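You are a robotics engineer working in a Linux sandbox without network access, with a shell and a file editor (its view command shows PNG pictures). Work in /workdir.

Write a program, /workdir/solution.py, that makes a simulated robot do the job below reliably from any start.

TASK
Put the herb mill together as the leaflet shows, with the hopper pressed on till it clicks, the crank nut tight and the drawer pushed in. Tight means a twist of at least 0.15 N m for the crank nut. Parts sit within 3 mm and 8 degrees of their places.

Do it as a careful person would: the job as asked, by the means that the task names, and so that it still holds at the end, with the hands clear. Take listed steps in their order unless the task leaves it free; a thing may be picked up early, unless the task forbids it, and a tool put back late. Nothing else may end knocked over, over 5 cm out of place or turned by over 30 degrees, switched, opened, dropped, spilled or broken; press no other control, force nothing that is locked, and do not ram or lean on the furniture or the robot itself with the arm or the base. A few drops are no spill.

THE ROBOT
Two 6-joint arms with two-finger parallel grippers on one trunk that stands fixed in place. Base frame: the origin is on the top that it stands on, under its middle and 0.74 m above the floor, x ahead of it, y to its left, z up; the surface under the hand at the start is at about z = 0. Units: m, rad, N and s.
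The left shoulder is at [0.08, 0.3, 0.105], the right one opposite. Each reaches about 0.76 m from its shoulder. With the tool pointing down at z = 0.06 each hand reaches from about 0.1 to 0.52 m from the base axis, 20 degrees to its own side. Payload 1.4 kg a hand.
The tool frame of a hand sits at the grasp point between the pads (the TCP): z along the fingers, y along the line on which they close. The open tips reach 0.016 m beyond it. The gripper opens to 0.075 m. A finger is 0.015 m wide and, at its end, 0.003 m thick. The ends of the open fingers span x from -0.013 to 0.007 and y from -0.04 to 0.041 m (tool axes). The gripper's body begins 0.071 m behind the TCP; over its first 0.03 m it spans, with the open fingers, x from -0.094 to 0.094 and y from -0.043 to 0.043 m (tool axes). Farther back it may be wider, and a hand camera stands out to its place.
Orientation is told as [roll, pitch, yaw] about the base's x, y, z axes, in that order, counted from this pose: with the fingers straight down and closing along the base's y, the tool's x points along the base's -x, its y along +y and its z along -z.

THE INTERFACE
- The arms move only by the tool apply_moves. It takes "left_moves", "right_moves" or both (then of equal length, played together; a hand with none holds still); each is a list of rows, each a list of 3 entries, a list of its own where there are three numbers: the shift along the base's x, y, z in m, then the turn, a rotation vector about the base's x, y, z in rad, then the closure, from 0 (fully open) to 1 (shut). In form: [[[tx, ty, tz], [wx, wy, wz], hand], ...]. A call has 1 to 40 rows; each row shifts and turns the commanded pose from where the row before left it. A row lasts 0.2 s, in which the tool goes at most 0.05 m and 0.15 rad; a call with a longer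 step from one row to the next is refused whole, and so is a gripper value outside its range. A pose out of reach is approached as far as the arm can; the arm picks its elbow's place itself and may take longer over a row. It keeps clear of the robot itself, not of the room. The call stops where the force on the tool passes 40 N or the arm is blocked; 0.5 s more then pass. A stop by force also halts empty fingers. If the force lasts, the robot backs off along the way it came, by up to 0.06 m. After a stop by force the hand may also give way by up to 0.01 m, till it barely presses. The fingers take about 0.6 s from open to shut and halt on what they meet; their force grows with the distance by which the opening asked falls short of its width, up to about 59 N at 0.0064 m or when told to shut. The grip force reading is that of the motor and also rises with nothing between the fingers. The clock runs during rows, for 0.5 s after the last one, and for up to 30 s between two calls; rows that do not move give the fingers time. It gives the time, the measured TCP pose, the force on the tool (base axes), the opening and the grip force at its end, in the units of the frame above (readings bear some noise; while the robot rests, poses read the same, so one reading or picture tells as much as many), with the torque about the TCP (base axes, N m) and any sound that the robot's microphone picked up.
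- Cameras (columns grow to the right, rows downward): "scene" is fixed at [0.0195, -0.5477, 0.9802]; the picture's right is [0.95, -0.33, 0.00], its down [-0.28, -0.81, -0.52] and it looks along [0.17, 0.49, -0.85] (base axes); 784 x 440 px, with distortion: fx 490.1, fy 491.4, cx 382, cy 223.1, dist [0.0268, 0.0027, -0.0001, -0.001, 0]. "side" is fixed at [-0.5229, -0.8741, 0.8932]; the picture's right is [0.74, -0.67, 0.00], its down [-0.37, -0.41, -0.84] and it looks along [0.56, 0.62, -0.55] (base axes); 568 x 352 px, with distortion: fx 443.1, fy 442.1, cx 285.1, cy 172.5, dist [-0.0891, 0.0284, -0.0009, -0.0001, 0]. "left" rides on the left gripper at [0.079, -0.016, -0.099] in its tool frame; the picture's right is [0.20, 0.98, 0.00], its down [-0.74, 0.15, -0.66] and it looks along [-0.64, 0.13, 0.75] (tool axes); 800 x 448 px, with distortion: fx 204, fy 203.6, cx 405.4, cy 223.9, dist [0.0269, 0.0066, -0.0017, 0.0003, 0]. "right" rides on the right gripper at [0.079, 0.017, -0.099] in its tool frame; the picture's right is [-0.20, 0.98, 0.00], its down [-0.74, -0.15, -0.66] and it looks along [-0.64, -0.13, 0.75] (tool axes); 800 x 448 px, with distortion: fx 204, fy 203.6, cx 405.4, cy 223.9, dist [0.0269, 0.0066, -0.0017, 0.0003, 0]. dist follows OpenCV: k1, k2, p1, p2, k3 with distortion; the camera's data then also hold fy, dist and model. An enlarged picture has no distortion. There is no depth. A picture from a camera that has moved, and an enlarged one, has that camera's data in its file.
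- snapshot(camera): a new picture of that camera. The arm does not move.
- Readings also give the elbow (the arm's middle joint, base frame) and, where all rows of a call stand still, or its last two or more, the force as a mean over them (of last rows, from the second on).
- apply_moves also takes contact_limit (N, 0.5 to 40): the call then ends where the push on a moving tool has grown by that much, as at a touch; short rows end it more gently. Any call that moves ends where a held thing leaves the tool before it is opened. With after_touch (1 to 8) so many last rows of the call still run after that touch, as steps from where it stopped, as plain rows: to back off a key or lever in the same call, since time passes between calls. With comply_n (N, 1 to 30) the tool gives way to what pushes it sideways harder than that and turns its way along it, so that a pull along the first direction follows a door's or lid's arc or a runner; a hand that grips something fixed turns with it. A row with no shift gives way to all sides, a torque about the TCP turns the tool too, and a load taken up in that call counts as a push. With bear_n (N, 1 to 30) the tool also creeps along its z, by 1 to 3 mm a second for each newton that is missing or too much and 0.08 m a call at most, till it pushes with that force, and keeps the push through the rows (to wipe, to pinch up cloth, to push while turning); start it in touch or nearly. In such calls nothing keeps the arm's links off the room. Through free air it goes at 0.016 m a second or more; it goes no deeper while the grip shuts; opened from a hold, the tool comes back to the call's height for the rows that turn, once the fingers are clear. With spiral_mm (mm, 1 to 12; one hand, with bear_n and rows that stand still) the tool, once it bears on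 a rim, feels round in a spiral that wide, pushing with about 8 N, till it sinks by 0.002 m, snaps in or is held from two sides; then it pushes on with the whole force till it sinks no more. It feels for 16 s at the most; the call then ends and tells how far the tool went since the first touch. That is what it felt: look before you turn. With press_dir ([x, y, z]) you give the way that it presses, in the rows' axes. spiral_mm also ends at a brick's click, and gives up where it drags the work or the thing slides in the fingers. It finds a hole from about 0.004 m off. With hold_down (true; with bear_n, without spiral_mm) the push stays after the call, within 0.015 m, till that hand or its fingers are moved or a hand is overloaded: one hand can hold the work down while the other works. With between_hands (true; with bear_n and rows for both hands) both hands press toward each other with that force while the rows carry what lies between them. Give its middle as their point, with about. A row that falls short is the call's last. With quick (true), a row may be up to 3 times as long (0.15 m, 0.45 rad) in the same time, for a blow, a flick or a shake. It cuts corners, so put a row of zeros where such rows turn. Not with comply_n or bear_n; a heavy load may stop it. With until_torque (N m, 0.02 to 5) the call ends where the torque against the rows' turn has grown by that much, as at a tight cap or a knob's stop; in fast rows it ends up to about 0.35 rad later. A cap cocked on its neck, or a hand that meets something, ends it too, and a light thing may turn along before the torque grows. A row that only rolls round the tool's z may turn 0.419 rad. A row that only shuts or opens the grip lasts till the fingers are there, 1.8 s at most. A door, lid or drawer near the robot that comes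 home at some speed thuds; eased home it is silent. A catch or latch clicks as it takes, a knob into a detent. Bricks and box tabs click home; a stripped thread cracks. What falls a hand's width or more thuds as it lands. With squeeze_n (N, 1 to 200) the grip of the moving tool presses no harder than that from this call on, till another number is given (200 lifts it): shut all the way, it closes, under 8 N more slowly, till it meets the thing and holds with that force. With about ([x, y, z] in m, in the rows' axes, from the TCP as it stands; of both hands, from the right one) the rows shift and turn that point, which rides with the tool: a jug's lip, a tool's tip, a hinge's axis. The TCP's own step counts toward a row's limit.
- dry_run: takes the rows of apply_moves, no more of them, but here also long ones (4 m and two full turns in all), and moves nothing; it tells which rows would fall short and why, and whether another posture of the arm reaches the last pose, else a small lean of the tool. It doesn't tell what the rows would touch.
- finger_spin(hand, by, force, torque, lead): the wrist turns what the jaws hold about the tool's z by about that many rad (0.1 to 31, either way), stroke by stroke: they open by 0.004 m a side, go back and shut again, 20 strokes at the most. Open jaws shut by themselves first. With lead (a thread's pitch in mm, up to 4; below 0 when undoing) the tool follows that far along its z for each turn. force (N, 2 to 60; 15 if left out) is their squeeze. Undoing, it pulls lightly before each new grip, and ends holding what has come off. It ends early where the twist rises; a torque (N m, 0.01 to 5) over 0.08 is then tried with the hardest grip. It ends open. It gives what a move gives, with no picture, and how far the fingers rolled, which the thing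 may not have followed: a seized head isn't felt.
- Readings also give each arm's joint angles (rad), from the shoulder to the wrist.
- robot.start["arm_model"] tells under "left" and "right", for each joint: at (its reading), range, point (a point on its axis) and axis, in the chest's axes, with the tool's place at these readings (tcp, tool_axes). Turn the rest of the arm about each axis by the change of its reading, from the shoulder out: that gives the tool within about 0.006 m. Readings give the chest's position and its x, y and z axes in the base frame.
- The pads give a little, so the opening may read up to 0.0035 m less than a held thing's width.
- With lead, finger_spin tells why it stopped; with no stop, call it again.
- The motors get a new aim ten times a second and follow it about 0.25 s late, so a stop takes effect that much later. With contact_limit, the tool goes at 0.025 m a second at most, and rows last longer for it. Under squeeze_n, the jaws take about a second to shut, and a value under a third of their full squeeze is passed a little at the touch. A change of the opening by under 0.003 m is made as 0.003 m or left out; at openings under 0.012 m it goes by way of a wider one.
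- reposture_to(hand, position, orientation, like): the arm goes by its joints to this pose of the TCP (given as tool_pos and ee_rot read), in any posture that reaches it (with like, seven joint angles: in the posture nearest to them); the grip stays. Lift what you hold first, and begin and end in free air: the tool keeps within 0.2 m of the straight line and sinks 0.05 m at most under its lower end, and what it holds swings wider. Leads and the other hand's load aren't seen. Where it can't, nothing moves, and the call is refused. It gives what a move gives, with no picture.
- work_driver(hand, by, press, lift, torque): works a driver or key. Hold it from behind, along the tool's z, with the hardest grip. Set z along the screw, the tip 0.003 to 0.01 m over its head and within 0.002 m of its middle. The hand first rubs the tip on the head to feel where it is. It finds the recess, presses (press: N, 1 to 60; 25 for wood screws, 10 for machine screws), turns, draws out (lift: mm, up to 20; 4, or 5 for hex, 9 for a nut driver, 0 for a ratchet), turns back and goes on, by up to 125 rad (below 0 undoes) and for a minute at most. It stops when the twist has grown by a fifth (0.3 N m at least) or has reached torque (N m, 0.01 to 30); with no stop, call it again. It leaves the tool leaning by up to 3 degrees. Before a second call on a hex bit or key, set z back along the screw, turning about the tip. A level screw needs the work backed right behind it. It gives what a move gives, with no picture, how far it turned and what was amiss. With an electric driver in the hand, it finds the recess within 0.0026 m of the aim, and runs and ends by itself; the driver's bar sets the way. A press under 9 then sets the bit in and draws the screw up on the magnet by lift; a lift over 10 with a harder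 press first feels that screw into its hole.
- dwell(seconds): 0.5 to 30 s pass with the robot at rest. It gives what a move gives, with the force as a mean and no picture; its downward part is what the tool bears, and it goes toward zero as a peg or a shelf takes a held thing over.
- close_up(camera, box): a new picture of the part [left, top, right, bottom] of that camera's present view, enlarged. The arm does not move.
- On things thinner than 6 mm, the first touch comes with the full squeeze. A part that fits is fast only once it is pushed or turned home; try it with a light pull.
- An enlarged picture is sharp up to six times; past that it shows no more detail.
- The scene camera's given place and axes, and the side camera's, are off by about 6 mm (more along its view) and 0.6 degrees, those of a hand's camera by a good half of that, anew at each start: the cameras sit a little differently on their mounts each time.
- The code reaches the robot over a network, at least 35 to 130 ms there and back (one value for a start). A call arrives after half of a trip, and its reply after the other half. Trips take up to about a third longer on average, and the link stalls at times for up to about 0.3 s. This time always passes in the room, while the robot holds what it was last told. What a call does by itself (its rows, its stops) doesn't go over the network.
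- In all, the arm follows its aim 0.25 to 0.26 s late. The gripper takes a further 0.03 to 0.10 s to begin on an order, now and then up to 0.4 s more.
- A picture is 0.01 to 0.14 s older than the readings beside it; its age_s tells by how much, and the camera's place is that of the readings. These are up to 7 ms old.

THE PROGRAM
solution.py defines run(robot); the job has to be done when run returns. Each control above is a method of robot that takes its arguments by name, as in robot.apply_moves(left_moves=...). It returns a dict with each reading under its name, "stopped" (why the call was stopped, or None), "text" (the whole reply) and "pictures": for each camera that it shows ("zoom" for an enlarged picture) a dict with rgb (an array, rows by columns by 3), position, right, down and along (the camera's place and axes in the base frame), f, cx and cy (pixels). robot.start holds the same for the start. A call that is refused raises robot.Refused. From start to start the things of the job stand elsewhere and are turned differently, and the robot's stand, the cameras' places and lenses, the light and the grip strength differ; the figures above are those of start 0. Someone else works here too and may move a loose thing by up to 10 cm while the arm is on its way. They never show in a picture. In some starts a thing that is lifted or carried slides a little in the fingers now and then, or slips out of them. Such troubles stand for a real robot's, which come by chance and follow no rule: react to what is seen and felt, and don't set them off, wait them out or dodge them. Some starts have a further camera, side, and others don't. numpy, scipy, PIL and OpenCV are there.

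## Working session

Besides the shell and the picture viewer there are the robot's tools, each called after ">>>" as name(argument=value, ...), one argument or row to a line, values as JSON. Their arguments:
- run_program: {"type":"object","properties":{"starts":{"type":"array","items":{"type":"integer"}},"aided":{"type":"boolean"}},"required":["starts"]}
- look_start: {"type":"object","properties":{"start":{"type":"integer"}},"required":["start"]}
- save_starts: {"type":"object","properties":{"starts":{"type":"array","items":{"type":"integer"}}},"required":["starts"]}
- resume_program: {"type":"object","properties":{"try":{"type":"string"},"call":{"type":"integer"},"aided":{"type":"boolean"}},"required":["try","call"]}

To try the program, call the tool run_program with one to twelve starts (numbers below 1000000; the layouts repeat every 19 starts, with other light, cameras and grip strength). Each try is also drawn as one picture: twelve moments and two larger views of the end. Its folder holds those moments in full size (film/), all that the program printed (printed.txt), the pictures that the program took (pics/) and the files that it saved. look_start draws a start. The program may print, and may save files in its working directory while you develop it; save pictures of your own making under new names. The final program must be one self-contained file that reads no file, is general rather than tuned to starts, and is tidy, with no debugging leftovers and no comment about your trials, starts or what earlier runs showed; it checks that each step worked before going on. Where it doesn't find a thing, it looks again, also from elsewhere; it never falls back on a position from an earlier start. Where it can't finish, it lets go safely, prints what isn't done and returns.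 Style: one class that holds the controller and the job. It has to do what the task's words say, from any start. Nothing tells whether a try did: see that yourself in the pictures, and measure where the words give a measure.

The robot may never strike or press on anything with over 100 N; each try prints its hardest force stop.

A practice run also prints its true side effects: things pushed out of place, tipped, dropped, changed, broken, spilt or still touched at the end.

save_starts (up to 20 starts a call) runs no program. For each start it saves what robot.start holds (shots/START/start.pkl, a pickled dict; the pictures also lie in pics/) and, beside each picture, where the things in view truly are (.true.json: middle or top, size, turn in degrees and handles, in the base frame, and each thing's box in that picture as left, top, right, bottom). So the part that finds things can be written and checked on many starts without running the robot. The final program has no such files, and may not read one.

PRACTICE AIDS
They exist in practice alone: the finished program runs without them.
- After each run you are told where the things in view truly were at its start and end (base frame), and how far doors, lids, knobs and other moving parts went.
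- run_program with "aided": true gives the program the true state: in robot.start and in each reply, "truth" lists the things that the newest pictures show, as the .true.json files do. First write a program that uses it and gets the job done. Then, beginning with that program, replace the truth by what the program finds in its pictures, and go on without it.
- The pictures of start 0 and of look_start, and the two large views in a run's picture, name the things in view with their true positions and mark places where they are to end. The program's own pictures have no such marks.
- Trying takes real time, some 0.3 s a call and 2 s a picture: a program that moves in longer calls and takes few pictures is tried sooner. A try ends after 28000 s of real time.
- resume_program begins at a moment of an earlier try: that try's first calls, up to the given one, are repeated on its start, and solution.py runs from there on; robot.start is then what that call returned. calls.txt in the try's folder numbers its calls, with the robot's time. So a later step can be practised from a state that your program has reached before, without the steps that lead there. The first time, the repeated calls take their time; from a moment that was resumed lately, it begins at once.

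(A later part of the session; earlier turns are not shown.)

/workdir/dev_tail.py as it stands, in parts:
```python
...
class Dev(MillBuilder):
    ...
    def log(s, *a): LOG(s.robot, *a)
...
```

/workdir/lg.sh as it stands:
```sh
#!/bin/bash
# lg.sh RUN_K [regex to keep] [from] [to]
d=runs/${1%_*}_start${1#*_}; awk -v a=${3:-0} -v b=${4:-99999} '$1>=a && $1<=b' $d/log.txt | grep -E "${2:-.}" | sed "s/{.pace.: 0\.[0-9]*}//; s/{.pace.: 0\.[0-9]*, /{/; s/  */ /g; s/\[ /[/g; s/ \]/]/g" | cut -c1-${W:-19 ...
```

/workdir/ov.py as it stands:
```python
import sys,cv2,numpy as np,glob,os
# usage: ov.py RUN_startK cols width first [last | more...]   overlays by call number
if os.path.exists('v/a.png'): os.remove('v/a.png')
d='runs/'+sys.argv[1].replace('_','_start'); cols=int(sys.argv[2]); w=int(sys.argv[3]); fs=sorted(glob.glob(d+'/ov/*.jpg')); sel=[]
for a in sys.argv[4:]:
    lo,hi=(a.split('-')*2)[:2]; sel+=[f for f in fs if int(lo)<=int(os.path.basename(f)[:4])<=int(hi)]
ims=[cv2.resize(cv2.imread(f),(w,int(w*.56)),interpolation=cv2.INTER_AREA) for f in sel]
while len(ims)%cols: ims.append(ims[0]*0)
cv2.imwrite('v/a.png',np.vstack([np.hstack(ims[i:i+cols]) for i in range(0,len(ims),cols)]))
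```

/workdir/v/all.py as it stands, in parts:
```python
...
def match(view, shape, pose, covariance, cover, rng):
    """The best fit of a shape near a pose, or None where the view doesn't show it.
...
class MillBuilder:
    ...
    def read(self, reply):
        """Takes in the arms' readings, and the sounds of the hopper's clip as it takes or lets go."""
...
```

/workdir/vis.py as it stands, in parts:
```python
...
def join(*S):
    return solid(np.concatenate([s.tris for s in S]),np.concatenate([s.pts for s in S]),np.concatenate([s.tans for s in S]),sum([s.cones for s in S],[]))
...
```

View /workdir/v/a.png

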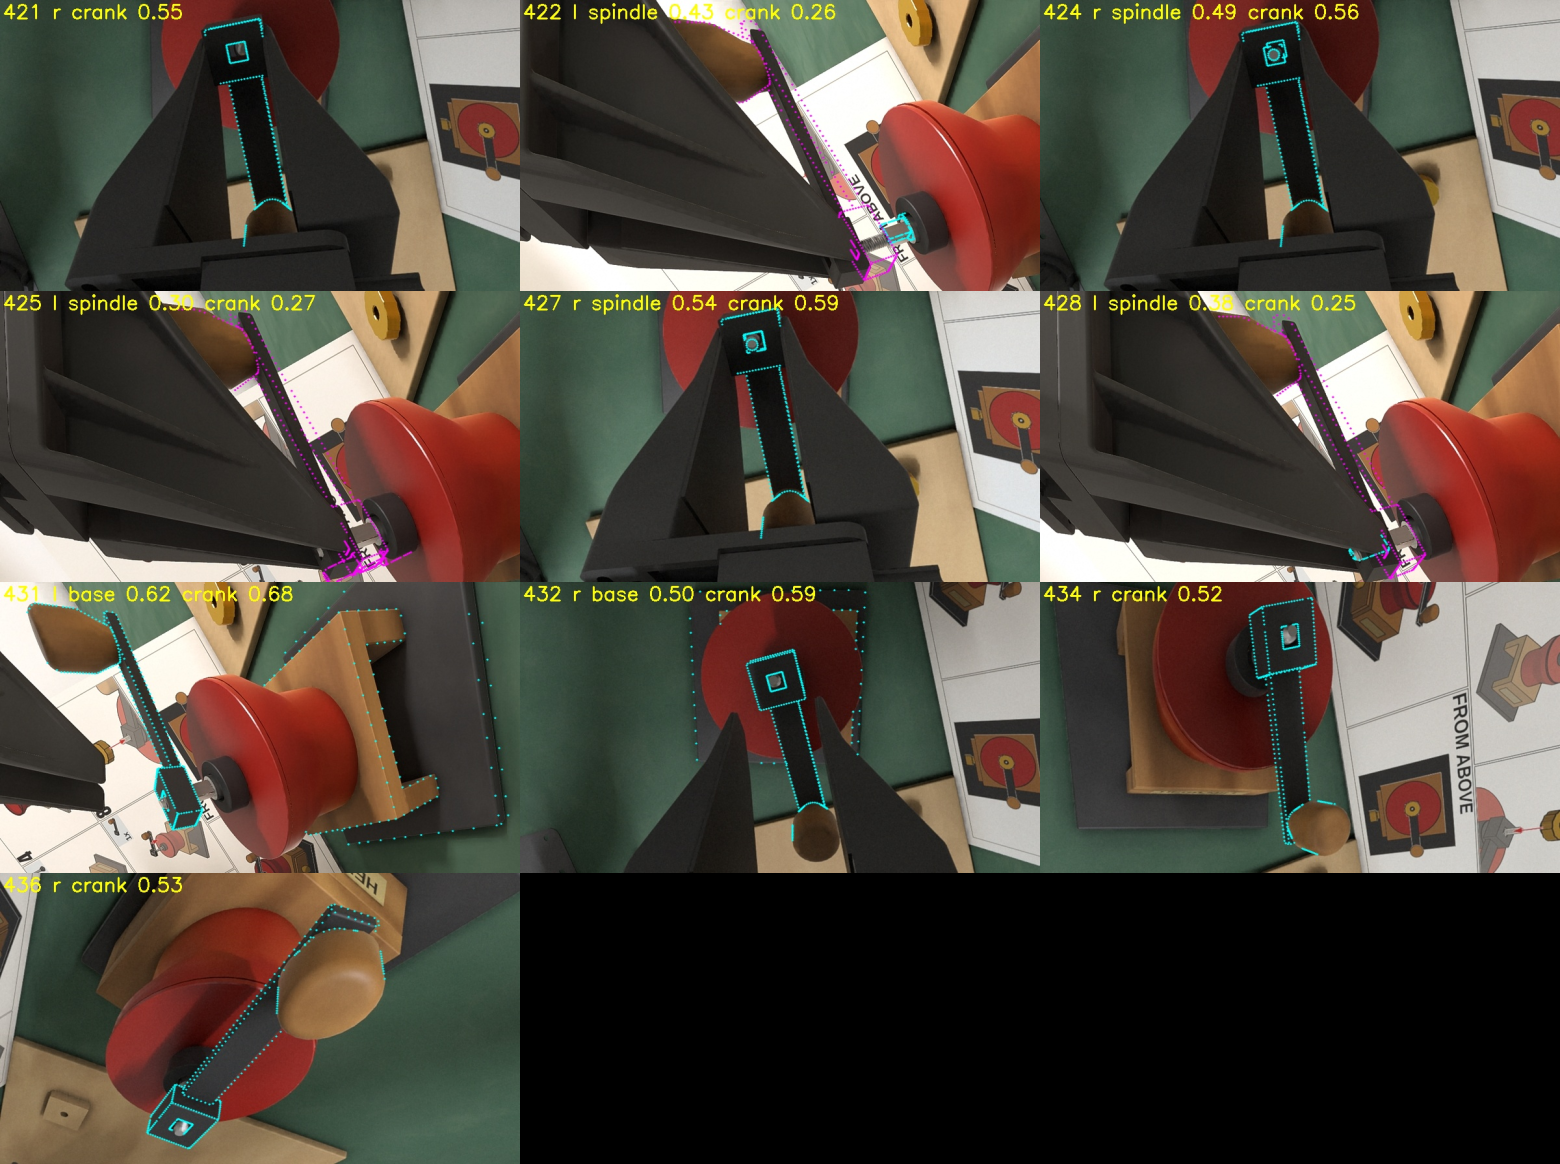

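```bash
cd /workdir && W=170 ./lg.sh 049_115 'match|HELD|WATCH|PLAN' 354 395 | cut -c1-150; python3 ov.py 049_115 3 520 367-380
```

```text
 354 449.8 match right spindle score 0.74 sur 29 n 96 d [-0.7 -6.2 0.9 -21.7 7.1 -24.] sd [0.6 0.7 0.6 5.2 4.9 31.2] px/mm 14.7
 354 449.8 PLAN crank skew 0 err ? ('right', 'tilt 22', None) 0s
 357 455.4 match right crank score 0.58 sur 2 n 277 d [-0.8 1.6 -0.3 -1.4 -3.3 6.3] sd [2.1 2.2 1.5 9.7 9. 8.4] px/mm 3.8
 359 456.9 match right crank score 0.59 sur 2 n 300 d [-0.2 -0.3 -0.8 1. -7.2 1.6] sd [0.9 1. 0.9 6.3 6. 5.5] px/mm 3.9
 361 458.2 match right crank score 0.57 sur 1 n 304 d [0.4 -0.1 -0.6 3.1 -5.5 2.3] sd [0.7 0.7 0.7 5.3 5.1 4.5] px/mm 3.9
 366 463.4 match right crank score 0.47 sur 2 n 244 d [0.4 -1.6 -3.4 -45. -47.8 8.1] sd [3.4 2.7 4.1 61.1 71.5 43.3] px/mm 3.5
 366 463.4 HELD crank True gap 21.3 ?
 370 478.2 match right crank score 0.57 sur 3 n 242 d [-0.8 -1. -4.9 -60. 30.2 1.6] sd [0.6 4.2 4.1 80.8 28.4 31.2] px/mm 3.3
 370 478.2 HELD crank True gap 21.3 ?
 372 482.0 match left base score 0.63 sur 3 n 109 d [-0.3 -2.2 -0.8 -2.4 -1.9 -3.] sd [2.6 2.4 3.4 7.1 5.7 6.2] px/mm 2.5
 373 482.0 match right spindle None
 373 482.0 match right crank score 0.56 sur 0 n 241 d [-0.1 -0.1 -0.3 -1. 1.5 1.1] sd [0.3 0.3 0.9 9.8 9.3 5.5] px/mm 3.5
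 374 482.0 match left spindle score 0.68 sur 1 n 189 d [0.8 -0.6 -0.1 -8.7 -15.4 -50.2] sd [0.7 0.6 0.7 20.6 20.5 50.2] px/mm 3.1
 374 482.0 match left crank score 0.19 sur 3 n 311 d [-0.7 0.5 -0.8 -16.9 -1.8 0.1] sd [1.6 1.6 2. 8.8 10.5 7.5] px/mm 3.7
 374 482.0 match left crank score 0.32 sur 10 n 220 d [3.6 1.2 10.5 24.4 -18.9 6.4] sd [3.4 3.4 3.6 26.5 27.1 26.1] px/mm 3.7
 374 482.0 WATCH crank h 37.5 -> 39.3 aside 4.6 off [1.8 -2.2 1.8 -64.2 45.4 43.3] sd [2. 1.7 2. 11.1 14.9 24.] gap 21.3 tip [-0.5 -1.7 162.4] yaw -93
 376 484.0 match right spindle None
 376 484.0 match right crank score 0.56 sur 0 n 241 d [-0.1 -0.1 -0.3 -0.5 1.4 0.2] sd [0.2 0.4 0.8 9.2 7. 4.6] px/mm 3.5
 377 484.0 match left spindle score 0.71 sur 0 n 163 d [0.3 -0.6 0.1 -6.4 -6.1 -3.5] sd [0.7 0.6 0.6 7. 11.1 22.9] px/mm 3.2
 377 484.0 match left crank score 0.17 sur 3 n 300 d [-1.5 1.3 -0.7 -10.4 5.3 -1.7] sd [1.6 1.6 2. 8.5 9.9 7.2] px/mm 3.7
 377 484.0 match left crank score 0.19 sur 3 n 311 d [-0.5 -0.7 -3.2 -39.2 -9.3 6.5] sd [3.4 3.4 3.6 26.4 26.9 26.] px/mm 3.6
 377 484.0 WATCH crank h 28.5 -> 26.1 aside 1.7 off [0.4 -1.3 -2.4 -15.7 3.2 3.1] sd [1.9 1.6 2. 10.6 13.8 19.] gap 21.3 tip [-0.5 -1.9 162.4] yaw -93
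 379 485.4 match right spindle None
 379 485.4 match right crank score 0.57 sur 0 n 241 d [-0. -0.1 -0.1 0.5 1.3 -0.] sd [0.2 0.9 1. 17.3 7.8 7.] px/mm 3.5
 380 485.4 match left spindle score 0.69 sur 0 n 177 d [0.2 0.3 0.3 4. -7.8 -11.5] sd [0.7 0.6 0.6 7.8 10.9 34.8] px/mm 3.2
 380 485.4 match left crank score 0.19 sur 2 n 312 d [-1.1 0.6 -1.7 -13.1 7.8 1.4] sd [1.6 1.6 2.1 9.8 10.1 7.5] px/mm 3.7
 380 485.4 match left crank score 0.37 sur 20 n 232 d [0.3 2. 10.1 93.9 -15.2 -26.] sd [3.4 3.4 3.6 26.8 26.9 26.1] px/mm 3.8
 380 485.4 WATCH crank h 30.5 -> 28.6 aside 2.1 off [0.8 -1.7 -1.9 -1.8 6.4 3.2] sd [1.9 1.6 2. 11.7 13.7 22.2] gap 21.3 tip [-0.3 -2. 162.4] yaw -94
 382 486.9 match right spindle None
 382 486.9 match right crank score 0.56 sur 0 n 241 d [-0. 0. -0.1 -0.3 0.2 0.4] sd [0.2 0.4 0.7 10.1 6.3 4.7] px/mm 3.5
 383 486.9 match left spindle score 0.67 sur 0 n 188 d [-0.2 0.8 0.3 6.3 -5.2 -1.8] sd [0.8 0.6 0.7 6.9 9.9 20.9] px/mm 3.2
 383 486.9 match left crank score 0.18 sur 1 n 292 d [-0.6 -0. -0.6 -10.2 -3.6 0.7] sd [1.6 1.6 2. 8.8 9.6 7.2] px/mm 3.7
 383 486.9 match left crank score 0.19 sur 1 n 294 d [-0.6 -0.5 -0.3 -4.7 -27.5 12.] sd [3.4 3.4 3.6 26.5 26.8 26.] px/mm 3.7
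 383 486.9 WATCH crank h 32.5 -> 31.4 aside 1.6 off [0.7 -1.3 -1.1 0.9 2.4 -3.9] sd [1.9 1.6 2. 10.7 12.9 17.8] gap 21.3 tip [-0.2 -2.1 162.4] yaw -94
 385 488.3 match right spindle None
 385 488.3 match right crank score 0.55 sur 0 n 241 d [-0.1 -0. -0.2 -0.9 1.1 0.3] sd [0.2 0.4 0.7 9.2 5.6 4.2] px/mm 3.5
 386 488.3 match left spindle score 0.68 sur 0 n 187 d [0.6 -0. -0. -0.2 -4.7 -3.3] sd [0.8 0.6 0.6 6.5 9.1 16.3] px/mm 3.1
 386 488.3 match left crank score 0.19 sur 1 n 310 d [0.3 -0.9 -1.4 -9.8 1.8 -0.4] sd [1.6 1.6 2. 8.5 9.4 7.1] px/mm 3.6
 386 488.3 match left crank score 0.20 sur 2 n 297 d [0.7 -1.6 -1. -7.4 -26.8 12.7] sd [3.4 3.4 3.6 26.4 26.7 26.] px/mm 3.6
 386 488.3 WATCH crank h 32.5 -> 31.9 aside 0.5 off [0.2 -0.4 -0.6 0.9 3.3 -2.] sd [1.8 1.6 2. 10.3 12.4 15.5] gap 21.3 tip [-0.2 -2.2 162.4] yaw -94
 388 490.2 match right spindle None
 388 490.2 match right crank score 0.57 sur 0 n 241 d [-0. -0. -0.1 1.1 1.1 -0.] sd [0.2 0.9 1. 17.3 7.2 6.9] px/mm 3.5
 389 490.2 match left spindle score 0.74 sur 1 n 139 d [0. 0.8 0.6 1. -9.5 6.6] sd [0.8 0.6 0.6 7.4 9.4 33.1] px/mm 3.1
 389 490.2 match left crank score 0.24 sur 3 n 304 d [-1.6 0.6 -1.5 -14.1 6.5 2.5] sd [1.7 1.6 2.1 9.7 9.9 7.5] px/mm 3.6
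 389 490.2 match left crank score 0.27 sur 10 n 312 d [-0.1 -5. -4.4 -26.2 31.2 54.6] sd [3.4 3.4 3.6 26.8 26.9 26.1] px/mm 3.5
 389 490.2 WATCH crank h 19.5 -> 19.6 aside 1.4 off [1.2 0.5 0.1 2.6 1.2 -3.4] sd [1.8 1.6 2. 11.6 13. 23.7] gap 21.3 tip [-0.4 -2.3 162.4] yaw -94
 391 491.8 match right spindle None
 391 491.8 match right crank score 0.55 sur 0 n 241 d [-0. -0. -0.1 -2.8 1.7 -0.4] sd [0.2 0.9 1. 17.9 7.8 7.3] px/mm 3.5
 392 491.8 match left spindle score 0.72 sur 3 n 120 d [-2.9 2.5 1.3 8.5 10.2 -16.2] sd [0.8 0.7 0.6 7.9 9.8 37.5] px/mm 3.0
 392 491.8 match left crank score 0.27 sur 2 n 294 d [-2. 0.4 -1.2 -10.1 5.1 -0.] sd [1.7 1.6 2.1 9.9 10. 7.5] px/mm 3.5
 392 491.8 match left crank score 0.26 sur 2 n 310 d [-0.4 -1.4 -3.4 -31.9 -0.1 1.8] sd [3.4 3.4 3.7 26.9 26.9 26.1] px/mm 3.5
 392 491.8 WATCH crank h 14.5 -> 16.4 aside 1.5 off [0.5 1.2 1.9 -1.7 -4.2 10.5] sd [1.3 0.6 0.6 8.5 11.7 25.] gap 21.3 tip [-1.1 -2. 162.4] yaw -94
 394 493.5 match right spindle None
 394 493.5 match right crank score 0.55 sur 0 n 241 d [-0. 0. 0. 3.4 -0.3 1.3] sd [0.2 0.9 1. 16.9 7.6 7.2] px/mm 3.7
 395 493.5 match left spindle score 0.73 sur 2 n 141 d [-0.5 -0.2 0.2 0.5 -8.6 5.8] sd [0.8 0.7 0.6 8.1 10.1 38.7] px/mm 3.2
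 395 493.5 match left crank score 0.25 sur 2 n 281 d [-0.2 -0.1 -0.1 -11.7 1.8 0.1] sd [1. 0.7 0.9 8.7 7.7 6.1] px/mm 3.6
 395 493.5 match left crank score 0.28 sur 8 n 293 d [0.2 -4.4 -2.7 -24.3 -2.2 56.8] sd [3.2 3.1 3.1 26.5 26.2 25.7] px/mm 3.6
 395 493.5 WATCH crank h 18.4 -> 18.8 aside 1.4 off [1.2 -0.4 0.4 -4. -6.4 1.1] sd [1.4 0.8 1. 11.2 12.2 24.7] gap 21.3 tip [-0.5 -2.3 162.4] yaw -94
```

```bash
cd /workdir && cat src/c_vision.py
```

```text
# ---------------------------------------------------------------- pictures

def make_view(picture, gains=1):
    rgb = np.asarray(picture["rgb"])
    pose = pose_from(picture["position"], np.transpose([picture[key] for key in ("right", "down", "along")]))
    return Record(rgb=rgb, gains=gains, image=np.sqrt((rgb + 4.) * gains).astype(np.float32) * 16, layers={},
                  pose=pose, size=np.array(rgb.shape[1::-1]), centre=np.array([picture["cx"], picture["cy"]]),
                  focal=np.array([picture["f"], picture.get("fy", picture["f"])]), dist=picture.get("dist"))


def through_lens(view, local):
    """Pixels of points in the camera's frame."""
    depth = np.maximum(local[..., Z], 1e-3)
    x, y = local[..., X] / depth, local[..., Y] / depth
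    if view.dist is not None:
        k1, k2, p1, p2, k3 = view.dist
        r2 = x * x + y * y
        capped = np.minimum(r2, 6)
        gain = 1 + capped * (k1 + capped * (k2 + capped * k3)) + 2 * (p1 * y + p2 * x)
        x, y = x * gain + p2 * r2, y * gain + p1 * r2
    return np.stack([x * view.focal[0] + view.centre[0], y * view.focal[1] + view.centre[1]], -1)


def pixels(view, points):
    return through_lens(view, moved(inverse(view.pose), points))


def in_picture(view, uv, margin=3):
    return ((uv > margin) & (uv < view.size - 1 - margin)).all(-1)


def sample(image, uv):
    uv = np.clip(uv, -9, 9999).astype(np.float32)
    return cv2.remap(image, uv[..., 0], uv[..., 1], cv2.INTER_LINEAR, borderMode=cv2.BORDER_REPLICATE)


def balanced(picture, points, colour):
    """A view without the camera's colour cast, judged by points of which most have the given colour."""
    view = make_view(picture)
    uv = pixels(view, points)
    ratios = colour / sample(blurred(view, 2.5), uv[None, in_picture(view, uv)])[0] ** 2
    return make_view(picture, np.clip(np.median(ratios / ratios[:, 1:2], 0), .7, 1.4))


def blurred(view, sigma):
    if sigma not in view.layers:
        view.layers[sigma] = cv2.GaussianBlur(view.image, (0, 0), sigma)
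    return view.layers[sigma]


def likeness(colours, paint):
    """How well colours fit a paint, from 0 to 1."""
    red, green, blue = np.moveaxis(2 * np.log(colours), -1, 0)
    redness, blueness, limits = red - green, red + blue - 2 * green, PAINTS[paint]
    within = np.minimum(np.minimum(redness - limits[..., 0], limits[..., 1] - redness),
                        np.minimum(blueness - limits[..., 2], limits[..., 3] - blueness))
    return np.clip(.5 + within / .08, 0, 1)


def evidence(view, level):
    """Where edges of eight directions and each paint lie near, at 2 ** level pixels to the cell."""
    if ("cells", level) not in view.layers:
        if level == 1:
            image = cv2.resize(blurred(view, .7), None, fx=.5, fy=.5, interpolation=cv2.INTER_AREA)
            gx, gy = (cv2.Sobel(image, -1, *order) / 4 for order in ((1, 0), (0, 1)))
            xx, yy, xy = (gx * gx).sum(2), (gy * gy).sum(2), (gx * gy).sum(2)
            strength = np.clip((np.sqrt(np.hypot(xx - yy, 2 * xy)) - 4) / 14, 0, 1)
            doubled = np.arctan2(2 * xy, xx - yy)
            cells = [strength * np.clip(np.cos(doubled - i * np.float32(PI / 4)) * 2.5 - 1.3, 0, 1) for i in range(8)]
            cells += [likeness(image, paint) for paint in range(len(PAINTS))]
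        else:
            evidence(view, level - 1)
            cells = [np.ascontiguousarray(cv2.dilate(cell, np.ones((2, 2)), anchor=(0, 0))[::2, ::2])
                     for cell in view.layers["cells", level - 1]]
        view.layers["cells", level] = cells
    if ("near", level) not in view.layers:
        view.layers["near", level] = np.array([
            (cv2.blur(cv2.dilate(cell, np.ones((3, 3))), (3, 3)) * 2 + cv2.GaussianBlur(cell, (3, 3), 0)) / 2.6
            for cell in view.layers["cells", level]])
    return view.layers["near", level]


def cast(eye, targets, faces):
    """For the ray through each target, the first face it meets and how near: 1 at the target, 0 for none."""
    a, b, c = (faces - eye).astype(np.float32).swapaxes(0, 1)
    planes = np.cross(b, c), np.cross(c, a), np.cross(a, b)
    volume = (planes[0] * a).sum(1, keepdims=True)
    volume[np.abs(volume) < 1e-13] = np.inf
    u, v, w = ((targets - eye).astype(np.float32) @ (plane / volume).T for plane in planes)
    nearness = (u + v + w) * (np.minimum(np.minimum(u, v), w) >= 0)
    first = nearness.argmax(1)
    return first, nearness[np.arange(len(first)), first]


def outline(shape, eye):
    """Points and tangents of the shape's edges and of its outline as seen from the eye."""
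    points, tangents = [shape.points], [shape.tangents]
    for pose, (r0, z0, r1, z1, count) in shape.cones:
        x, y, z = moved(inverse(pose), eye)
        cosine = (r0 + (r1 - r0) * (z - z0) / (z1 - z0)) / (np.hypot(x, y) + 1e-9)
        for side in (1, -1) if abs(cosine) < .98 else ():
            angle = np.arctan2(y, x) + side * np.arccos(cosine)
            a, b = moved(pose, [(r * np.cos(angle), r * np.sin(angle), h) for r, h in ((r0, z0), (r1, z1))])
            points.append(a + np.outer((np.arange(count) + .5) / count, b - a))
            tangents.append(np.tile(unit(b - a), (count, 1)))
    return np.concatenate(points), np.concatenate(tangents)


def visible_marks(view, shape, pose, cover, most):
    """The shape's edge points that the view should show past the cover, with the paints on their two sides."""
    eye = moved(inverse(pose), view.pose[:3, 3])
    points, tangents = outline(shape, eye)
    local = moved(inverse(view.pose) @ pose, points)
    keep = in_picture(view, through_lens(view, local)) & (local[:, Z] > .02)
    keep = np.flatnonzero(keep & (np.abs((unit(points - eye) * tangents).sum(1)) < .95))
    count, keep = len(keep), keep[thinned(len(keep), 2 * most)]
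    if not count:
        return None
    points, tangents = points[keep], tangents[keep]
    away = norm(points - eye, axis=1)
    faces = np.concatenate([shape.faces, moved(inverse(pose), cover.reshape(-1, 3)).reshape(-1, 3, 3)])
    clear = cast(eye, points, faces)[1] * (1 - .0012 / away) < 1
    if clear.sum() < 12:
        return None
    points, tangents, away = points[clear], tangents[clear], away[clear]
    scale = view.focal[0] / np.median(local[keep, Z])
    aside = max(.0007, 2 / scale)
    across = unit(np.cross(tangents, points - eye)) * aside
    sides = []
    for side in (-1, 1):
        face, nearness = cast(eye, points + side * across, shape.faces)
        sides.append(np.where(nearness > .8, shape.paints[face], ANY))
    return Record(points=points, tangents=tangents, sides=np.array(sides), scale=scale, aside=aside * scale,
                  count=count * clear.mean())


def projected_marks(view, marks, pose):
    """The marks' pixels and normals, and how far they move along these for a twist of the pose."""
    points = moved(pose, marks.points)
    uv, *stepped = pixels(view, points + np.vstack([np.zeros(3), np.eye(3) * 1e-6])[:, None])
    slopes = (np.stack(stepped, -1) - uv[..., None]) / 1e-6
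    along = unit(np.einsum("nij,nj->ni", slopes, marks.tangents @ pose[:3, :3].T))
    normals = along[:, ::-1] * [1, -1]
    pull = np.einsum("ni,nij->nj", normals, slopes)
    return uv, normals, np.c_[pull, np.cross(points - pose[:3, 3], pull)]


def find_edges(view, marks, uv, normals, reach):
    """The offset along each normal to the likeliest edge within about reach pixels, and its quality."""
    step = max(.5, reach / 6)
    offsets = np.arange(-20, 21) * step
    image = blurred(view, .7 if step < 1 else 1.2 if step < 2.5 else 2.5)
    line = uv[:, None] + offsets[:, None] * normals[:, None]
    along = normals[:, None, ::-1] * [-1, 1] * np.clip(1.5 * step, 1.5, 4)
    profile = sum(sample(image, line + k * along) for k in (-1, 0, 1)) / 3
    span = 2 if step < .8 else 1
    contrast = norm(np.roll(profile, -span, 1) - np.roll(profile, span, 1), axis=2)
    quality = contrast ** 2 / (contrast ** 2 + 81) * (.8 + .2 * contrast / (contrast[:, 3:-3].max(1, keepdims=True) + 1e-6))
    quality *= (contrast >= np.roll(contrast, 1, 1)) & (contrast > np.roll(contrast, -1, 1))
    aside = int(np.clip(round(marks.aside / step), 2, 8))
    for side, paints in zip((-1, 1), marks.sides):
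        quality *= .35 + .65 * np.roll(likeness(profile, paints[:, None]), -side * aside, 1)
    best = (quality * np.exp(-.5 * (offsets / reach) ** 2))[:, 5:-5].argmax(1) + 5
    rows = np.arange(len(best))
    a, b, c = (contrast[rows, best + k] for k in (-1, 0, 1))
    fraction = np.clip(.5 * (a - c) / np.minimum(a - 2 * b + c, -1e-6), -.5, .5)
    return offsets[best] + step * fraction, quality[rows, best] * in_picture(view, uv)


def rough_poses(view, marks, pose, covariance, rng):
    """The few best poses of a coarse-to-fine random search within the covariance, and their blur in pixels."""
    _, normals, slopes = projected_marks(view, marks, pose)
    root = np.linalg.cholesky(covariance)
    _, widths, axes = np.linalg.svd(slopes @ root / np.sqrt(len(slopes)), full_matrices=False)
    if widths[0] < 2:
        return [pose], 2 * widths[0]
    top = next(level for level in range(1, 7) if np.prod(np.maximum(1, 3 * widths / 2 ** level)) < 2500 or level == 6)
    few = thinned(len(normals), 70)
    direction = np.round(np.arctan2(normals[few, 1], normals[few, 0]) / PI * 8).astype(int) % 8
    channels = np.vstack([direction, 8 + marks.sides[:, few]])
    to_twist = (root @ axes.T * (widths > .5)).T

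    def rate(guesses, level):
        cells = evidence(view, level)
        uv = through_lens(view, moved(inverse(view.pose) @ nudged(pose, guesses @ to_twist), marks.points[few]))
        column, row = (np.clip((uv[..., k] + .5) / 2 ** level, 0, cells.shape[2 - k] - 1).astype(int) for k in (0, 1))
        edge, left, right = (cells[channel, row, column] for channel in channels)
        return ((.2 + edge) * (.3 + left) * (.3 + right)).mean(-1) / 2 - .003 * (guesses ** 2).sum(-1)

    def distinct(guesses, rating, apart, count):
        chosen = []
        for _ in range(count):
            chosen.append(guesses[rating.argmax()])
            rating = np.where(norm((guesses - chosen[-1]) * widths, axis=1) < apart, -np.inf, rating)
            if rating.max() < rate(chosen[0][None], level)[0] * .7:
                break
        return np.array(chosen)

    level = top
    guesses = rng.normal(size=(int(np.clip(3 * np.prod(np.maximum(1, 3 * widths / 2 ** top)), 200, 4000)), 6))
    guesses *= np.clip(widths / 2 ** top, .3, 1.2) * (widths > .5)
    guesses[0] = 0
    seeds = distinct(guesses, rate(guesses, top), 1.5 * 2 ** top, 10)
    for level in np.repeat(range(top, 0, -1), 2):
        steps = rng.normal(size=(len(seeds), 50, 6)) * np.minimum(.5, .45 * 2 ** level / (widths + 1e-9)) * (widths > .5)
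        steps[:, 0] = 0
        rating = rate(seeds[:, None] + steps, level)
        seeds, rating = seeds + steps[np.arange(len(seeds)), rating.argmax(1)], rating.max(1)
    return nudged(pose, distinct(seeds, rating, 4, 3) @ to_twist), 5


def refine(view, marks, pose, prior, covariance, reaches):
    """Draws the marks onto the picture's edges, held by the prior pose and its covariance."""
    stiffness = np.linalg.inv(covariance)
    for reach in reaches:
        uv, normals, slopes = projected_marks(view, marks, pose)
        errors, quality = find_edges(view, marks, uv, normals, reach)
        weights = quality / (reach ** 2 + (1.5 * errors) ** 2) * min(1, 150 / len(errors))
        information = slopes.T @ (slopes * weights[:, None])
        pull = slopes.T @ (weights * errors) + stiffness @ twist_between(pose, prior)
        pose = nudged(pose, np.linalg.solve(information + stiffness, pull))
    twist = twist_between(prior, pose)
    return Record(pose=pose, information=information, marks=marks, surprise=twist @ stiffness @ twist,
                  score=np.mean(quality * np.exp(-.5 * (errors / reaches[-1]) ** 2)))


def match(view, shape, pose, covariance, cover, rng):
    """The best fit of a shape near a pose, or None where the view doesn't show it.

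    The fit's covariance is the given one, widened by what the model's own errors allow.
    """
    marks = visible_marks(view, shape, pose, cover, 160)
    if marks is None:
        return None
    points = moved(pose, marks.points)
    middle = points.mean(0)
    ray, vague = middle - view.pose[:3, 3], .00012 + .2 / marks.scale
    share = vague / np.sqrt(points.var(0).sum())
    carry = lever(pose[:3, 3] - middle)
    covariance = covariance + carry @ block_diag(np.eye(3) * vague ** 2 + np.outer(ray, ray) * share ** 2,
                                                 np.eye(3) * share ** 2) @ carry.T
    fine = max(1, .00022 * marks.scale)
    starts, blur = rough_poses(view, marks, pose, covariance, rng)
    reaches = np.geomspace(max(blur, 2 * fine), 1.3 * fine, 4)
    fit = max((refine(view, marks, start, pose, covariance, reaches) for start in starts), key=merit)
    marks = visible_marks(view, shape, fit.pose, cover, 260)
    if marks is None:
        return None
    fit = refine(view, marks, fit.pose, pose, covariance, fine * np.array([2.5, 1.8, 1.3, 1, 1]))
    fit.covariance = covariance
    return fit


def merit(fit):
    return -1 if fit is None else fit.score - .003 * fit.surprise


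def support(fit):
    """How much of the picture's edges a fit explains, less those that it claims in vain."""
    return -np.inf if fit is None else (merit(fit) - .2) * fit.marks.count


def heading_support(view, key, poses, cover):
    """How well the edges of a key, such as a lug or a square shank, show at each of the poses."""
    ratings = np.zeros(len(poses))
    for i, pose in enumerate(poses):
        if marks := visible_marks(view, key, pose, cover, 100):
            reach = max(1.5, .0004 * marks.scale)
            errors, quality = find_edges(view, marks, *projected_marks(view, marks, pose)[:2], reach)
            ratings[i] = (np.mean(quality * np.exp(-.5 * (errors / reach) ** 2)) - .2) * marks.count
    return ratings
```

```bash
cd /workdir && cat > t_other.py <<'E'
import glob,re,sys,collections
rows=collections.defaultdict(list)
for run in sys.argv[1:]:
  for f in sorted(glob.glob(f'runs/{run}_start*/log.txt')):
    L=open(f).read().split('\n'); tag=f.split('/')[1]
    seq=[];cur=None;buf=[]
    for l in L:
        m=re.match(r'\s*(\d+)\s+[\d.]+\s+match (\w+) (\w+) (?:score ([\d.]+) sur (\d+) n (\d+) d \[(.*?)\]|None)',l)
        if m: buf.append((int(m[1]),m[2],m[3],float(m[4] or 0)-.003*float(m[5] or 0),m[7])); continue
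        if 'HELD' in l: cur=None
        if 'drive' in l: buf=[]
        m=re.match(r'\s*(\d+)\s+[\d.]+ WATCH (\w+) h ([-\d.]+) -> ([-\d.]+) aside ([\d.]+)',l)
        if m:
            n=int(m[1]); name=m[2]
            own=[b[3] for b in buf if b[0]==n-1 and b[2]==name]; oth=[b[3] for b in buf if b[0]==n and b[2]==name]
            if cur is None: cur=[]; rows[name].append((tag,n,cur))
            cur.append((float(m[3]),max(own,default=-1),max(oth,default=-1),float(m[5]),float(m[4])))
import numpy as np
for name,r in rows.items():
    first=np.array([c[0][2] for _,_,c in r]); own=np.array([c[0][1] for _,_,c in r])
    print(name,len(r),'other first pct',np.percentile(first,[0,5,10,25,50,75]).round(2),'own',np.percentile(own,[0,5,10,25,50,75]).round(2))
    for tag,n,c in r:
        if c[0][2]<.4: print('    ',tag,n,' '.join('%.0f:%.2f/%.2f'%x[:3] for x in c[:7]))
E
python3 t_other.py 047 048 049
```

```text
ring 30 other first pct [0.45 0.53 0.55 0.58 0.61 0.64] own [0.69 0.72 0.74 0.75 0.76 0.8 ]
spindle 30 other first pct [0.37 0.38 0.38 0.42 0.45 0.49] own [0.49 0.51 0.52 0.54 0.57 0.61]
     047_start78 127 45:0.49/0.37 36:0.45/0.39 27:0.46/0.41 24:0.47/0.42 15:0.50/0.46 8:0.53/0.45 -1:0.55/0.50
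     047_start84 134 45:0.52/0.38 36:0.53/0.47 27:0.53/0.52 24:0.55/0.54 15:0.50/0.56 8:0.55/0.55 8:0.55/0.55
     047_start86 150 45:0.65/0.38 36:0.68/0.42 38:0.66/0.41 27:0.70/0.43 24:0.65/0.43 26:0.68/0.43 15:0.69/0.41
     047_start90 163 45:0.54/0.39 36:0.51/0.40 27:0.51/0.36 24:0.53/0.50 24:0.43/0.42 26:0.52/0.41 28:0.51/0.40
     047_start93 180 45:0.61/0.39 36:0.55/0.47 38:0.57/0.48 27:0.61/0.36 24:0.56/0.43 15:0.62/0.49 8:0.61/0.50
     048_start107 171 45:0.63/0.38 36:0.63/0.42 38:0.60/0.42 27:0.57/0.37 24:0.67/0.39 26:0.62/0.37 15:0.74/0.47
hopper 29 other first pct [0.37 0.45 0.52 0.55 0.59 0.63] own [0.43 0.43 0.46 0.5  0.52 0.54]
     049_start114 235 116:0.50/0.37 107:0.49/0.34 98:0.49/0.39 69:0.47/0.38 60:0.47/0.39 44:0.46/0.40 46:0.49/0.38
bush 34 other first pct [0.34 0.38 0.39 0.4  0.42 0.46] own [0.28 0.36 0.4  0.44 0.46 0.48]
     047_start92 521 77:0.58/0.34 68:0.62/0.26 70:0.65/0.37 70:0.47/0.47 70:0.49/0.50 59:0.49/0.43 54:0.52/0.46
     048_start107 311 77:0.45/0.39 68:0.45/0.39 68:0.46/0.38 59:0.50/0.36 54:0.50/0.42 56:0.49/0.40 60:0.48/0.39
     048_start94 279 77:0.45/0.39 68:0.48/0.44 68:0.48/0.48 68:0.48/0.44 75:0.49/0.43 59:0.50/0.51 54:0.51/0.51
     049_start111 292 77:0.46/0.38 68:0.51/0.41 70:0.49/0.39 70:0.49/0.38 59:0.54/0.48 54:0.54/0.45 56:0.52/0.42
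     049_start113 263 77:0.41/0.39 68:0.44/0.34 59:0.46/0.34 54:0.47/0.36 45:0.46/0.36 43:0.47/0.37 34:0.41/0.32
     049_start113 382 11:0.28/0.39 13:0.46/0.23 27:0.59/0.26 34:0.68/0.38 2:0.50/0.17
     049_start113 437 77:0.39/0.40 68:0.41/0.39 68:0.43/0.40 59:0.44/0.40 54:0.44/0.42 54:0.43/0.42 54:0.43/0.43
     049_start114 314 77:0.47/0.39 68:0.50/0.51 70:0.49/0.45 59:0.50/0.53 54:0.51/0.53 54:0.51/0.53 45:0.50/0.53
     049_start116 248 77:0.63/0.38 68:0.64/0.40 68:0.65/0.38 68:0.65/0.37 70:0.64/0.39 59:0.71/0.46 54:0.74/0.48
     049_start119 286 77:0.69/0.39 68:0.72/0.51 70:0.70/0.49 70:0.67/0.49 74:0.63/0.46 59:0.73/0.47 54:0.71/0.56
lid 27 other first pct [0.33 0.36 0.36 0.37 0.39 0.47] own [0.42 0.43 0.45 0.48 0.5  0.53]
     047_start77 389 62:0.48/0.39 53:0.47/0.38 53:0.48/0.42 44:0.46/0.39 39:0.47/0.40 30:0.49/0.44 27:0.48/0.45
     047_start86 342 62:0.56/0.37 53:0.55/0.40 44:0.54/0.41 39:0.54/0.43 39:0.54/0.44 43:0.54/0.41 30:0.55/0.48
     048_start100 495 62:0.53/0.36 53:0.54/0.36 44:0.53/0.32 39:0.53/0.32 30:0.53/0.31 27:0.53/0.33 27:0.54/0.31
     048_start102 391 62:0.52/0.36 53:0.51/0.35 44:0.51/0.36 39:0.51/0.34 30:0.52/0.36 27:0.53/0.37 27:0.54/0.37
     048_start104 385 62:0.46/0.37 53:0.47/0.42 55:0.49/0.39 55:0.49/0.41 44:0.48/0.38 39:0.48/0.40 41:0.47/0.39
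     048_start107 393 62:0.42/0.37 53:0.43/0.42 44:0.48/0.47 39:0.49/0.50 30:0.50/0.50 27:0.50/0.53 18:0.51/0.55
     048_start95 376 62:0.49/0.36 53:0.48/0.35 57:0.49/0.36 44:0.48/0.41 39:0.49/0.42 30:0.50/0.40 27:0.48/0.41
     048_start99 316 62:0.52/0.38 53:0.52/0.41 44:0.51/0.38 39:0.52/0.39 39:0.51/0.39 39:0.51/0.39 39:0.51/0.40
     049_start109 399 62:0.50/0.37 53:0.49/0.41 53:0.52/0.43 44:0.51/0.43 39:0.51/0.42 39:0.51/0.44 39:0.50/0.43
     049_start110 305 62:0.47/0.36 53:0.47/0.38 55:0.46/0.37 44:0.46/0.36 39:0.46/0.40 30:0.47/0.39 27:0.48/0.38
     049_start114 383 62:0.52/0.39 53:0.52/0.36 53:0.52/0.33 53:0.52/0.34 44:0.52/0.32 39:0.52/0.31 30:0.52/0.31
     049_start115 317 62:0.48/0.39 53:0.48/0.38 53:0.48/0.39 44:0.46/0.41 39:0.47/0.42 39:0.44/0.41 30:0.45/0.41
     049_start116 325 62:0.54/0.39 53:0.53/0.45 53:0.53/0.47 53:0.53/0.45 56:0.54/0.44 44:0.53/0.45 39:0.53/0.41
     049_start119 368 62:0.48/0.33 53:0.51/0.40 53:0.50/0.38 44:0.51/0.43 39:0.49/0.45 39:0.50/0.43 39:0.50/0.44
crank 27 other first pct [0.29 0.46 0.52 0.55 0.61 0.7 ] own [0.41 0.44 0.48 0.53 0.57 0.66]
     049_start115 374 38:0.56/0.29 28:0.56/0.18 30:0.57/0.31 32:0.56/0.19 32:0.55/0.19 20:0.57/0.24 14:0.55/0.26
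nut 24 other first pct [0.41 0.43 0.45 0.49 0.52 0.54] own [0.43 0.43 0.44 0.5  0.56 0.6 ]
drawer 24 other first pct [0.   0.   0.   0.37 0.49 0.61] own [0.43 0.49 0.51 0.56 0.6  0.68]
     047_start78 699 99:0.63/0.00 90:0.61/0.00 90:0.61/0.00 90:0.63/0.00 81:0.56/0.00 50:0.47/0.00
     047_start84 687 99:0.59/0.37 90:0.56/0.00 92:0.59/0.43 81:0.55/0.44 50:0.54/0.00
     047_start86 651 99:0.43/0.00 90:0.46/0.00 96:0.45/0.00 96:0.43/0.00 100:0.43/0.00 81:0.46/0.00 80:0.46/0.00
     048_start102 745 99:0.71/0.36 90:0.48/0.60 90:0.53/0.65 94:0.52/0.63 94:0.54/0.66 81:0.57/0.62 50:0.60/0.57
     049_start109 775 99:0.74/0.00 90:0.73/0.00 92:0.73/0.00 92:0.74/0.00 96:0.73/0.00 81:0.73/0.00 80:0.65/0.00
     049_start113 916 99:0.54/0.00 90:0.56/0.51 90:0.55/0.54 90:0.54/0.00 90:0.53/0.00 81:0.52/0.00 50:0.53/0.00
     049_start114 718 99:0.55/0.39 90:0.55/0.32 81:0.51/0.32 50:0.51/0.31
     049_start116 651 99:0.69/0.00 90:0.67/0.00 92:0.67/0.00 81:0.65/0.00 80:0.63/0.00 50:0.64/0.00
```

```bash
cd /workdir && W=170 ./lg.sh 049_115 'match|drive' 344 372 | cut -c1-150; grep -n "DRIFT\|LAG\|BACKLASH" src/a_geometry.py src/b_shapes.py; python3 ov.py 049_115 3 480 349-354
```

```text
 344 439.5 match left spindle None
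 344 439.5 match left lid score 0.50 sur 2 n 266 d [-0.3 -0.3 0.2 -8.4 3. -0.4] sd [0.6 0.7 0.7 5.7 5.1 53.4] px/mm 3.9
 346 443.2 drive right by [-12.1 -17.5 33.9] to [354.3 -146.2 187.3] err [0.6 0.5 0.4 5.7 -9.2 2.2] dq [-0.6 -6.6 8.2 -11.8 -2.8 -1.7] F [-0.2 1.1 -3.
 347 443.2 match left base score 0.51 sur 7 n 137 d [1. -1. -2.1 2.5 -3. -0.7] sd [0.8 0.6 0.7 1.8 2.7 2.3] px/mm 2.2
 347 443.2 match left lid score 0.24 sur 10 n 307 d [-1.6 0.7 -4.8 -54.6 -20. -1.2] sd [1.1 1. 2. 40. 40. 20.1] px/mm 2.6
 347 443.2 match left lid score 0.40 sur 9 n 264 d [-1.2 -0.6 -10. 6.7 56.7 0.8] sd [3.2 3.2 3.6 47.2 47.2 32.1] px/mm 2.6
 348 443.2 match right base score 0.54 sur 7 n 80 d [-0.7 3.4 -0. 1. -0.1 7.4] sd [1.7 1.5 1.4 3.7 5.2 5.1] px/mm 2.7
 348 443.2 match right lid score 0.54 sur 22 n 260 d [1.5 -4.2 -1.9 -14.4 -13.1 1.5] sd [0.8 1. 0.8 6.5 6.5 32.1] px/mm 3.1
 349 445.8 drive left by [67.9 -68.2 -26.1] to [404.2 -46.4 135.9] err [0.7 2.7 0.2 -1.6 -1.3 10.] dq [5.5 -10.6 16.5 -10.3 -1.8 -5.] F [-6.2 3.5 -2.3
 350 445.8 match left lid score 0.41 sur 1 n 257 d [-1.1 1.2 0.2 -0.3 -0.6 -1.5] sd [2.3 1.6 2.7 6.6 8.4 32.4] px/mm 3.8
 351 445.8 match left spindle score 0.71 sur 5 n 94 d [-0.8 4.1 1.5 22. -6.8 -2.4] sd [0.7 0.8 0.6 5.8 6.3 31.3] px/mm 9.3
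 352 449.8 drive right by [42.3 -99.8 -37.5] to [397.9 -247.9 150.8] err [-0.8 0.9 0.6 2.2 -1.1 6.] dq [2. -3.5 2. 0. -2.9 -3.5] F [-4.4 -0.4 -3.] Mz 
 353 449.8 match right lid score 0.53 sur 5 n 257 d [-1.2 -1.2 -0. -6.9 -8.7 4.1] sd [1.8 1.6 1.7 5.5 7.9 32.5] px/mm 5.3
 354 449.8 match right spindle score 0.74 sur 29 n 96 d [-0.7 -6.2 0.9 -21.7 7.1 -24.] sd [0.6 0.7 0.6 5.2 4.9 31.2] px/mm 14.7
 356 455.4 drive right by [-253.4 -192.5 -86.2] to [144.7 -438.6 65.] err [1.4 -1.9 0.6 -11.9 -15.2 -0.9] dq [-2.8 -10.1 -1.8 -7.2 -3. -3.6] F [3.4 -1
 357 455.4 match right crank score 0.58 sur 2 n 277 d [-0.8 1.6 -0.3 -1.4 -3.3 6.3] sd [2.1 2.2 1.5 9.7 9. 8.4] px/mm 3.8
 358 456.9 drive right by [-9.6 9.4 -22.7] to [137.6 -432. 42.7] err [1.2 -2.2 1.6 -10.4 -7.7 -4.1] dq [-2.9 -6.6 -7. 0.7 0.2 1.2] F [2. 0.9 1.] Mz -0
 359 456.9 match right crank score 0.59 sur 2 n 300 d [-0.2 -0.3 -0.8 1. -7.2 1.6] sd [0.9 1. 0.9 6.3 6. 5.5] px/mm 3.9
 360 458.2 drive right by [-5.5 5.3 -13.8] to [133.5 -428.8 30.3] err [1.1 -0.6 1.9 -3.4 -3.8 2.4] dq [2.6 -5.1 -5.8 6. -0.8 -0.1] F [0.8 -0.1 2.7] Mz
 361 458.2 match right crank score 0.57 sur 1 n 304 d [0.4 -0.1 -0.6 3.1 -5.5 2.3] sd [0.7 0.7 0.7 5.3 5.1 4.5] px/mm 3.9
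 362 459.3 drive right by [-2.2 1.3 -4.3] to [132.8 -428.1 27.5] err [0.7 -1.2 0.7 -5.4 -2. 5.3] dq [2.4 -2.3 -3.4 0.1 2.8 -2.2] F [1.3 0.9 3.1] Mz -0
 363 460.3 drive right by [-0.7 1.2 -0.7] to [132.8 -428.1 27.5] err [-0.2 -0.6 -0.5 -3. -2. -2.3] dq [-2.9 -1.2 1.6 -4.1 0.7 -0.5] F [-0.4 -0.4 1.3] 
 365 463.4 drive right by [0. -0. 30.] to [132.8 -428.4 56.8] err [-1.1 2. -2.7 8.3 7.8 -0.1] dq [1.9 7.4 10.4 -6.2 0. 2.4] F [0.2 -0.6 -3.] Mz 0.03 
 366 463.4 match right crank score 0.47 sur 2 n 244 d [0.4 -1.6 -3.4 -45. -47.8 8.1] sd [3.4 2.7 4.1 61.1 71.5 43.3] px/mm 3.5
 367 467.2 drive left by [-142. 345.7 117.3] to [263.2 299.7 254.6] err [-1.9 -1.4 -0.7 -3.4 6.9 -11.9] dq [-0.3 -1.3 0.2 7.9 9.7 7.2] F [1.8 -2.1 3.2
 369 478.2 drive right by [239.1 294.4 151.5] to [371.1 -132.2 205.8] err [0.3 -0.2 -3.4 -4.3 16.4 -2.4] dq [0.1 11.3 -1.9 6.5 1.5 2.5] F [-4.5 -1.3 -
 370 478.2 match right crank score 0.57 sur 3 n 242 d [-0.8 -1. -4.9 -60. 30.2 1.6] sd [0.6 4.2 4.1 80.8 28.4 31.2] px/mm 3.3
 371 482.0 drive left by [35.8 -334.9 -103.2] to [296.4 -36.1 149.6] err [0.4 -0.7 1.9 -6.9 -6.4 -4.] dq [0.8 -3.4 2. -8.7 2.4 4.3] F [0.7 0.6 2.2] Mz
 372 482.0 match left base score 0.63 sur 3 n 109 d [-0.3 -2.2 -0.8 -2.4 -1.9 -3.] sd [2.6 2.4 3.4 7.1 5.7 6.2] px/mm 2.5
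src/a_geometry.py:136:LAG, LOAD_LAG = np.array([.007, .019, .015, .015, .014, .013]), np.array([0, .07, .06, 0, 0, 0])
src/a_geometry.py:137:BACKLASH = np.array([-.003, -.001, -.001, -.002, -.004, -.0035])
src/a_geometry.py:138:DRIFT = .004
```

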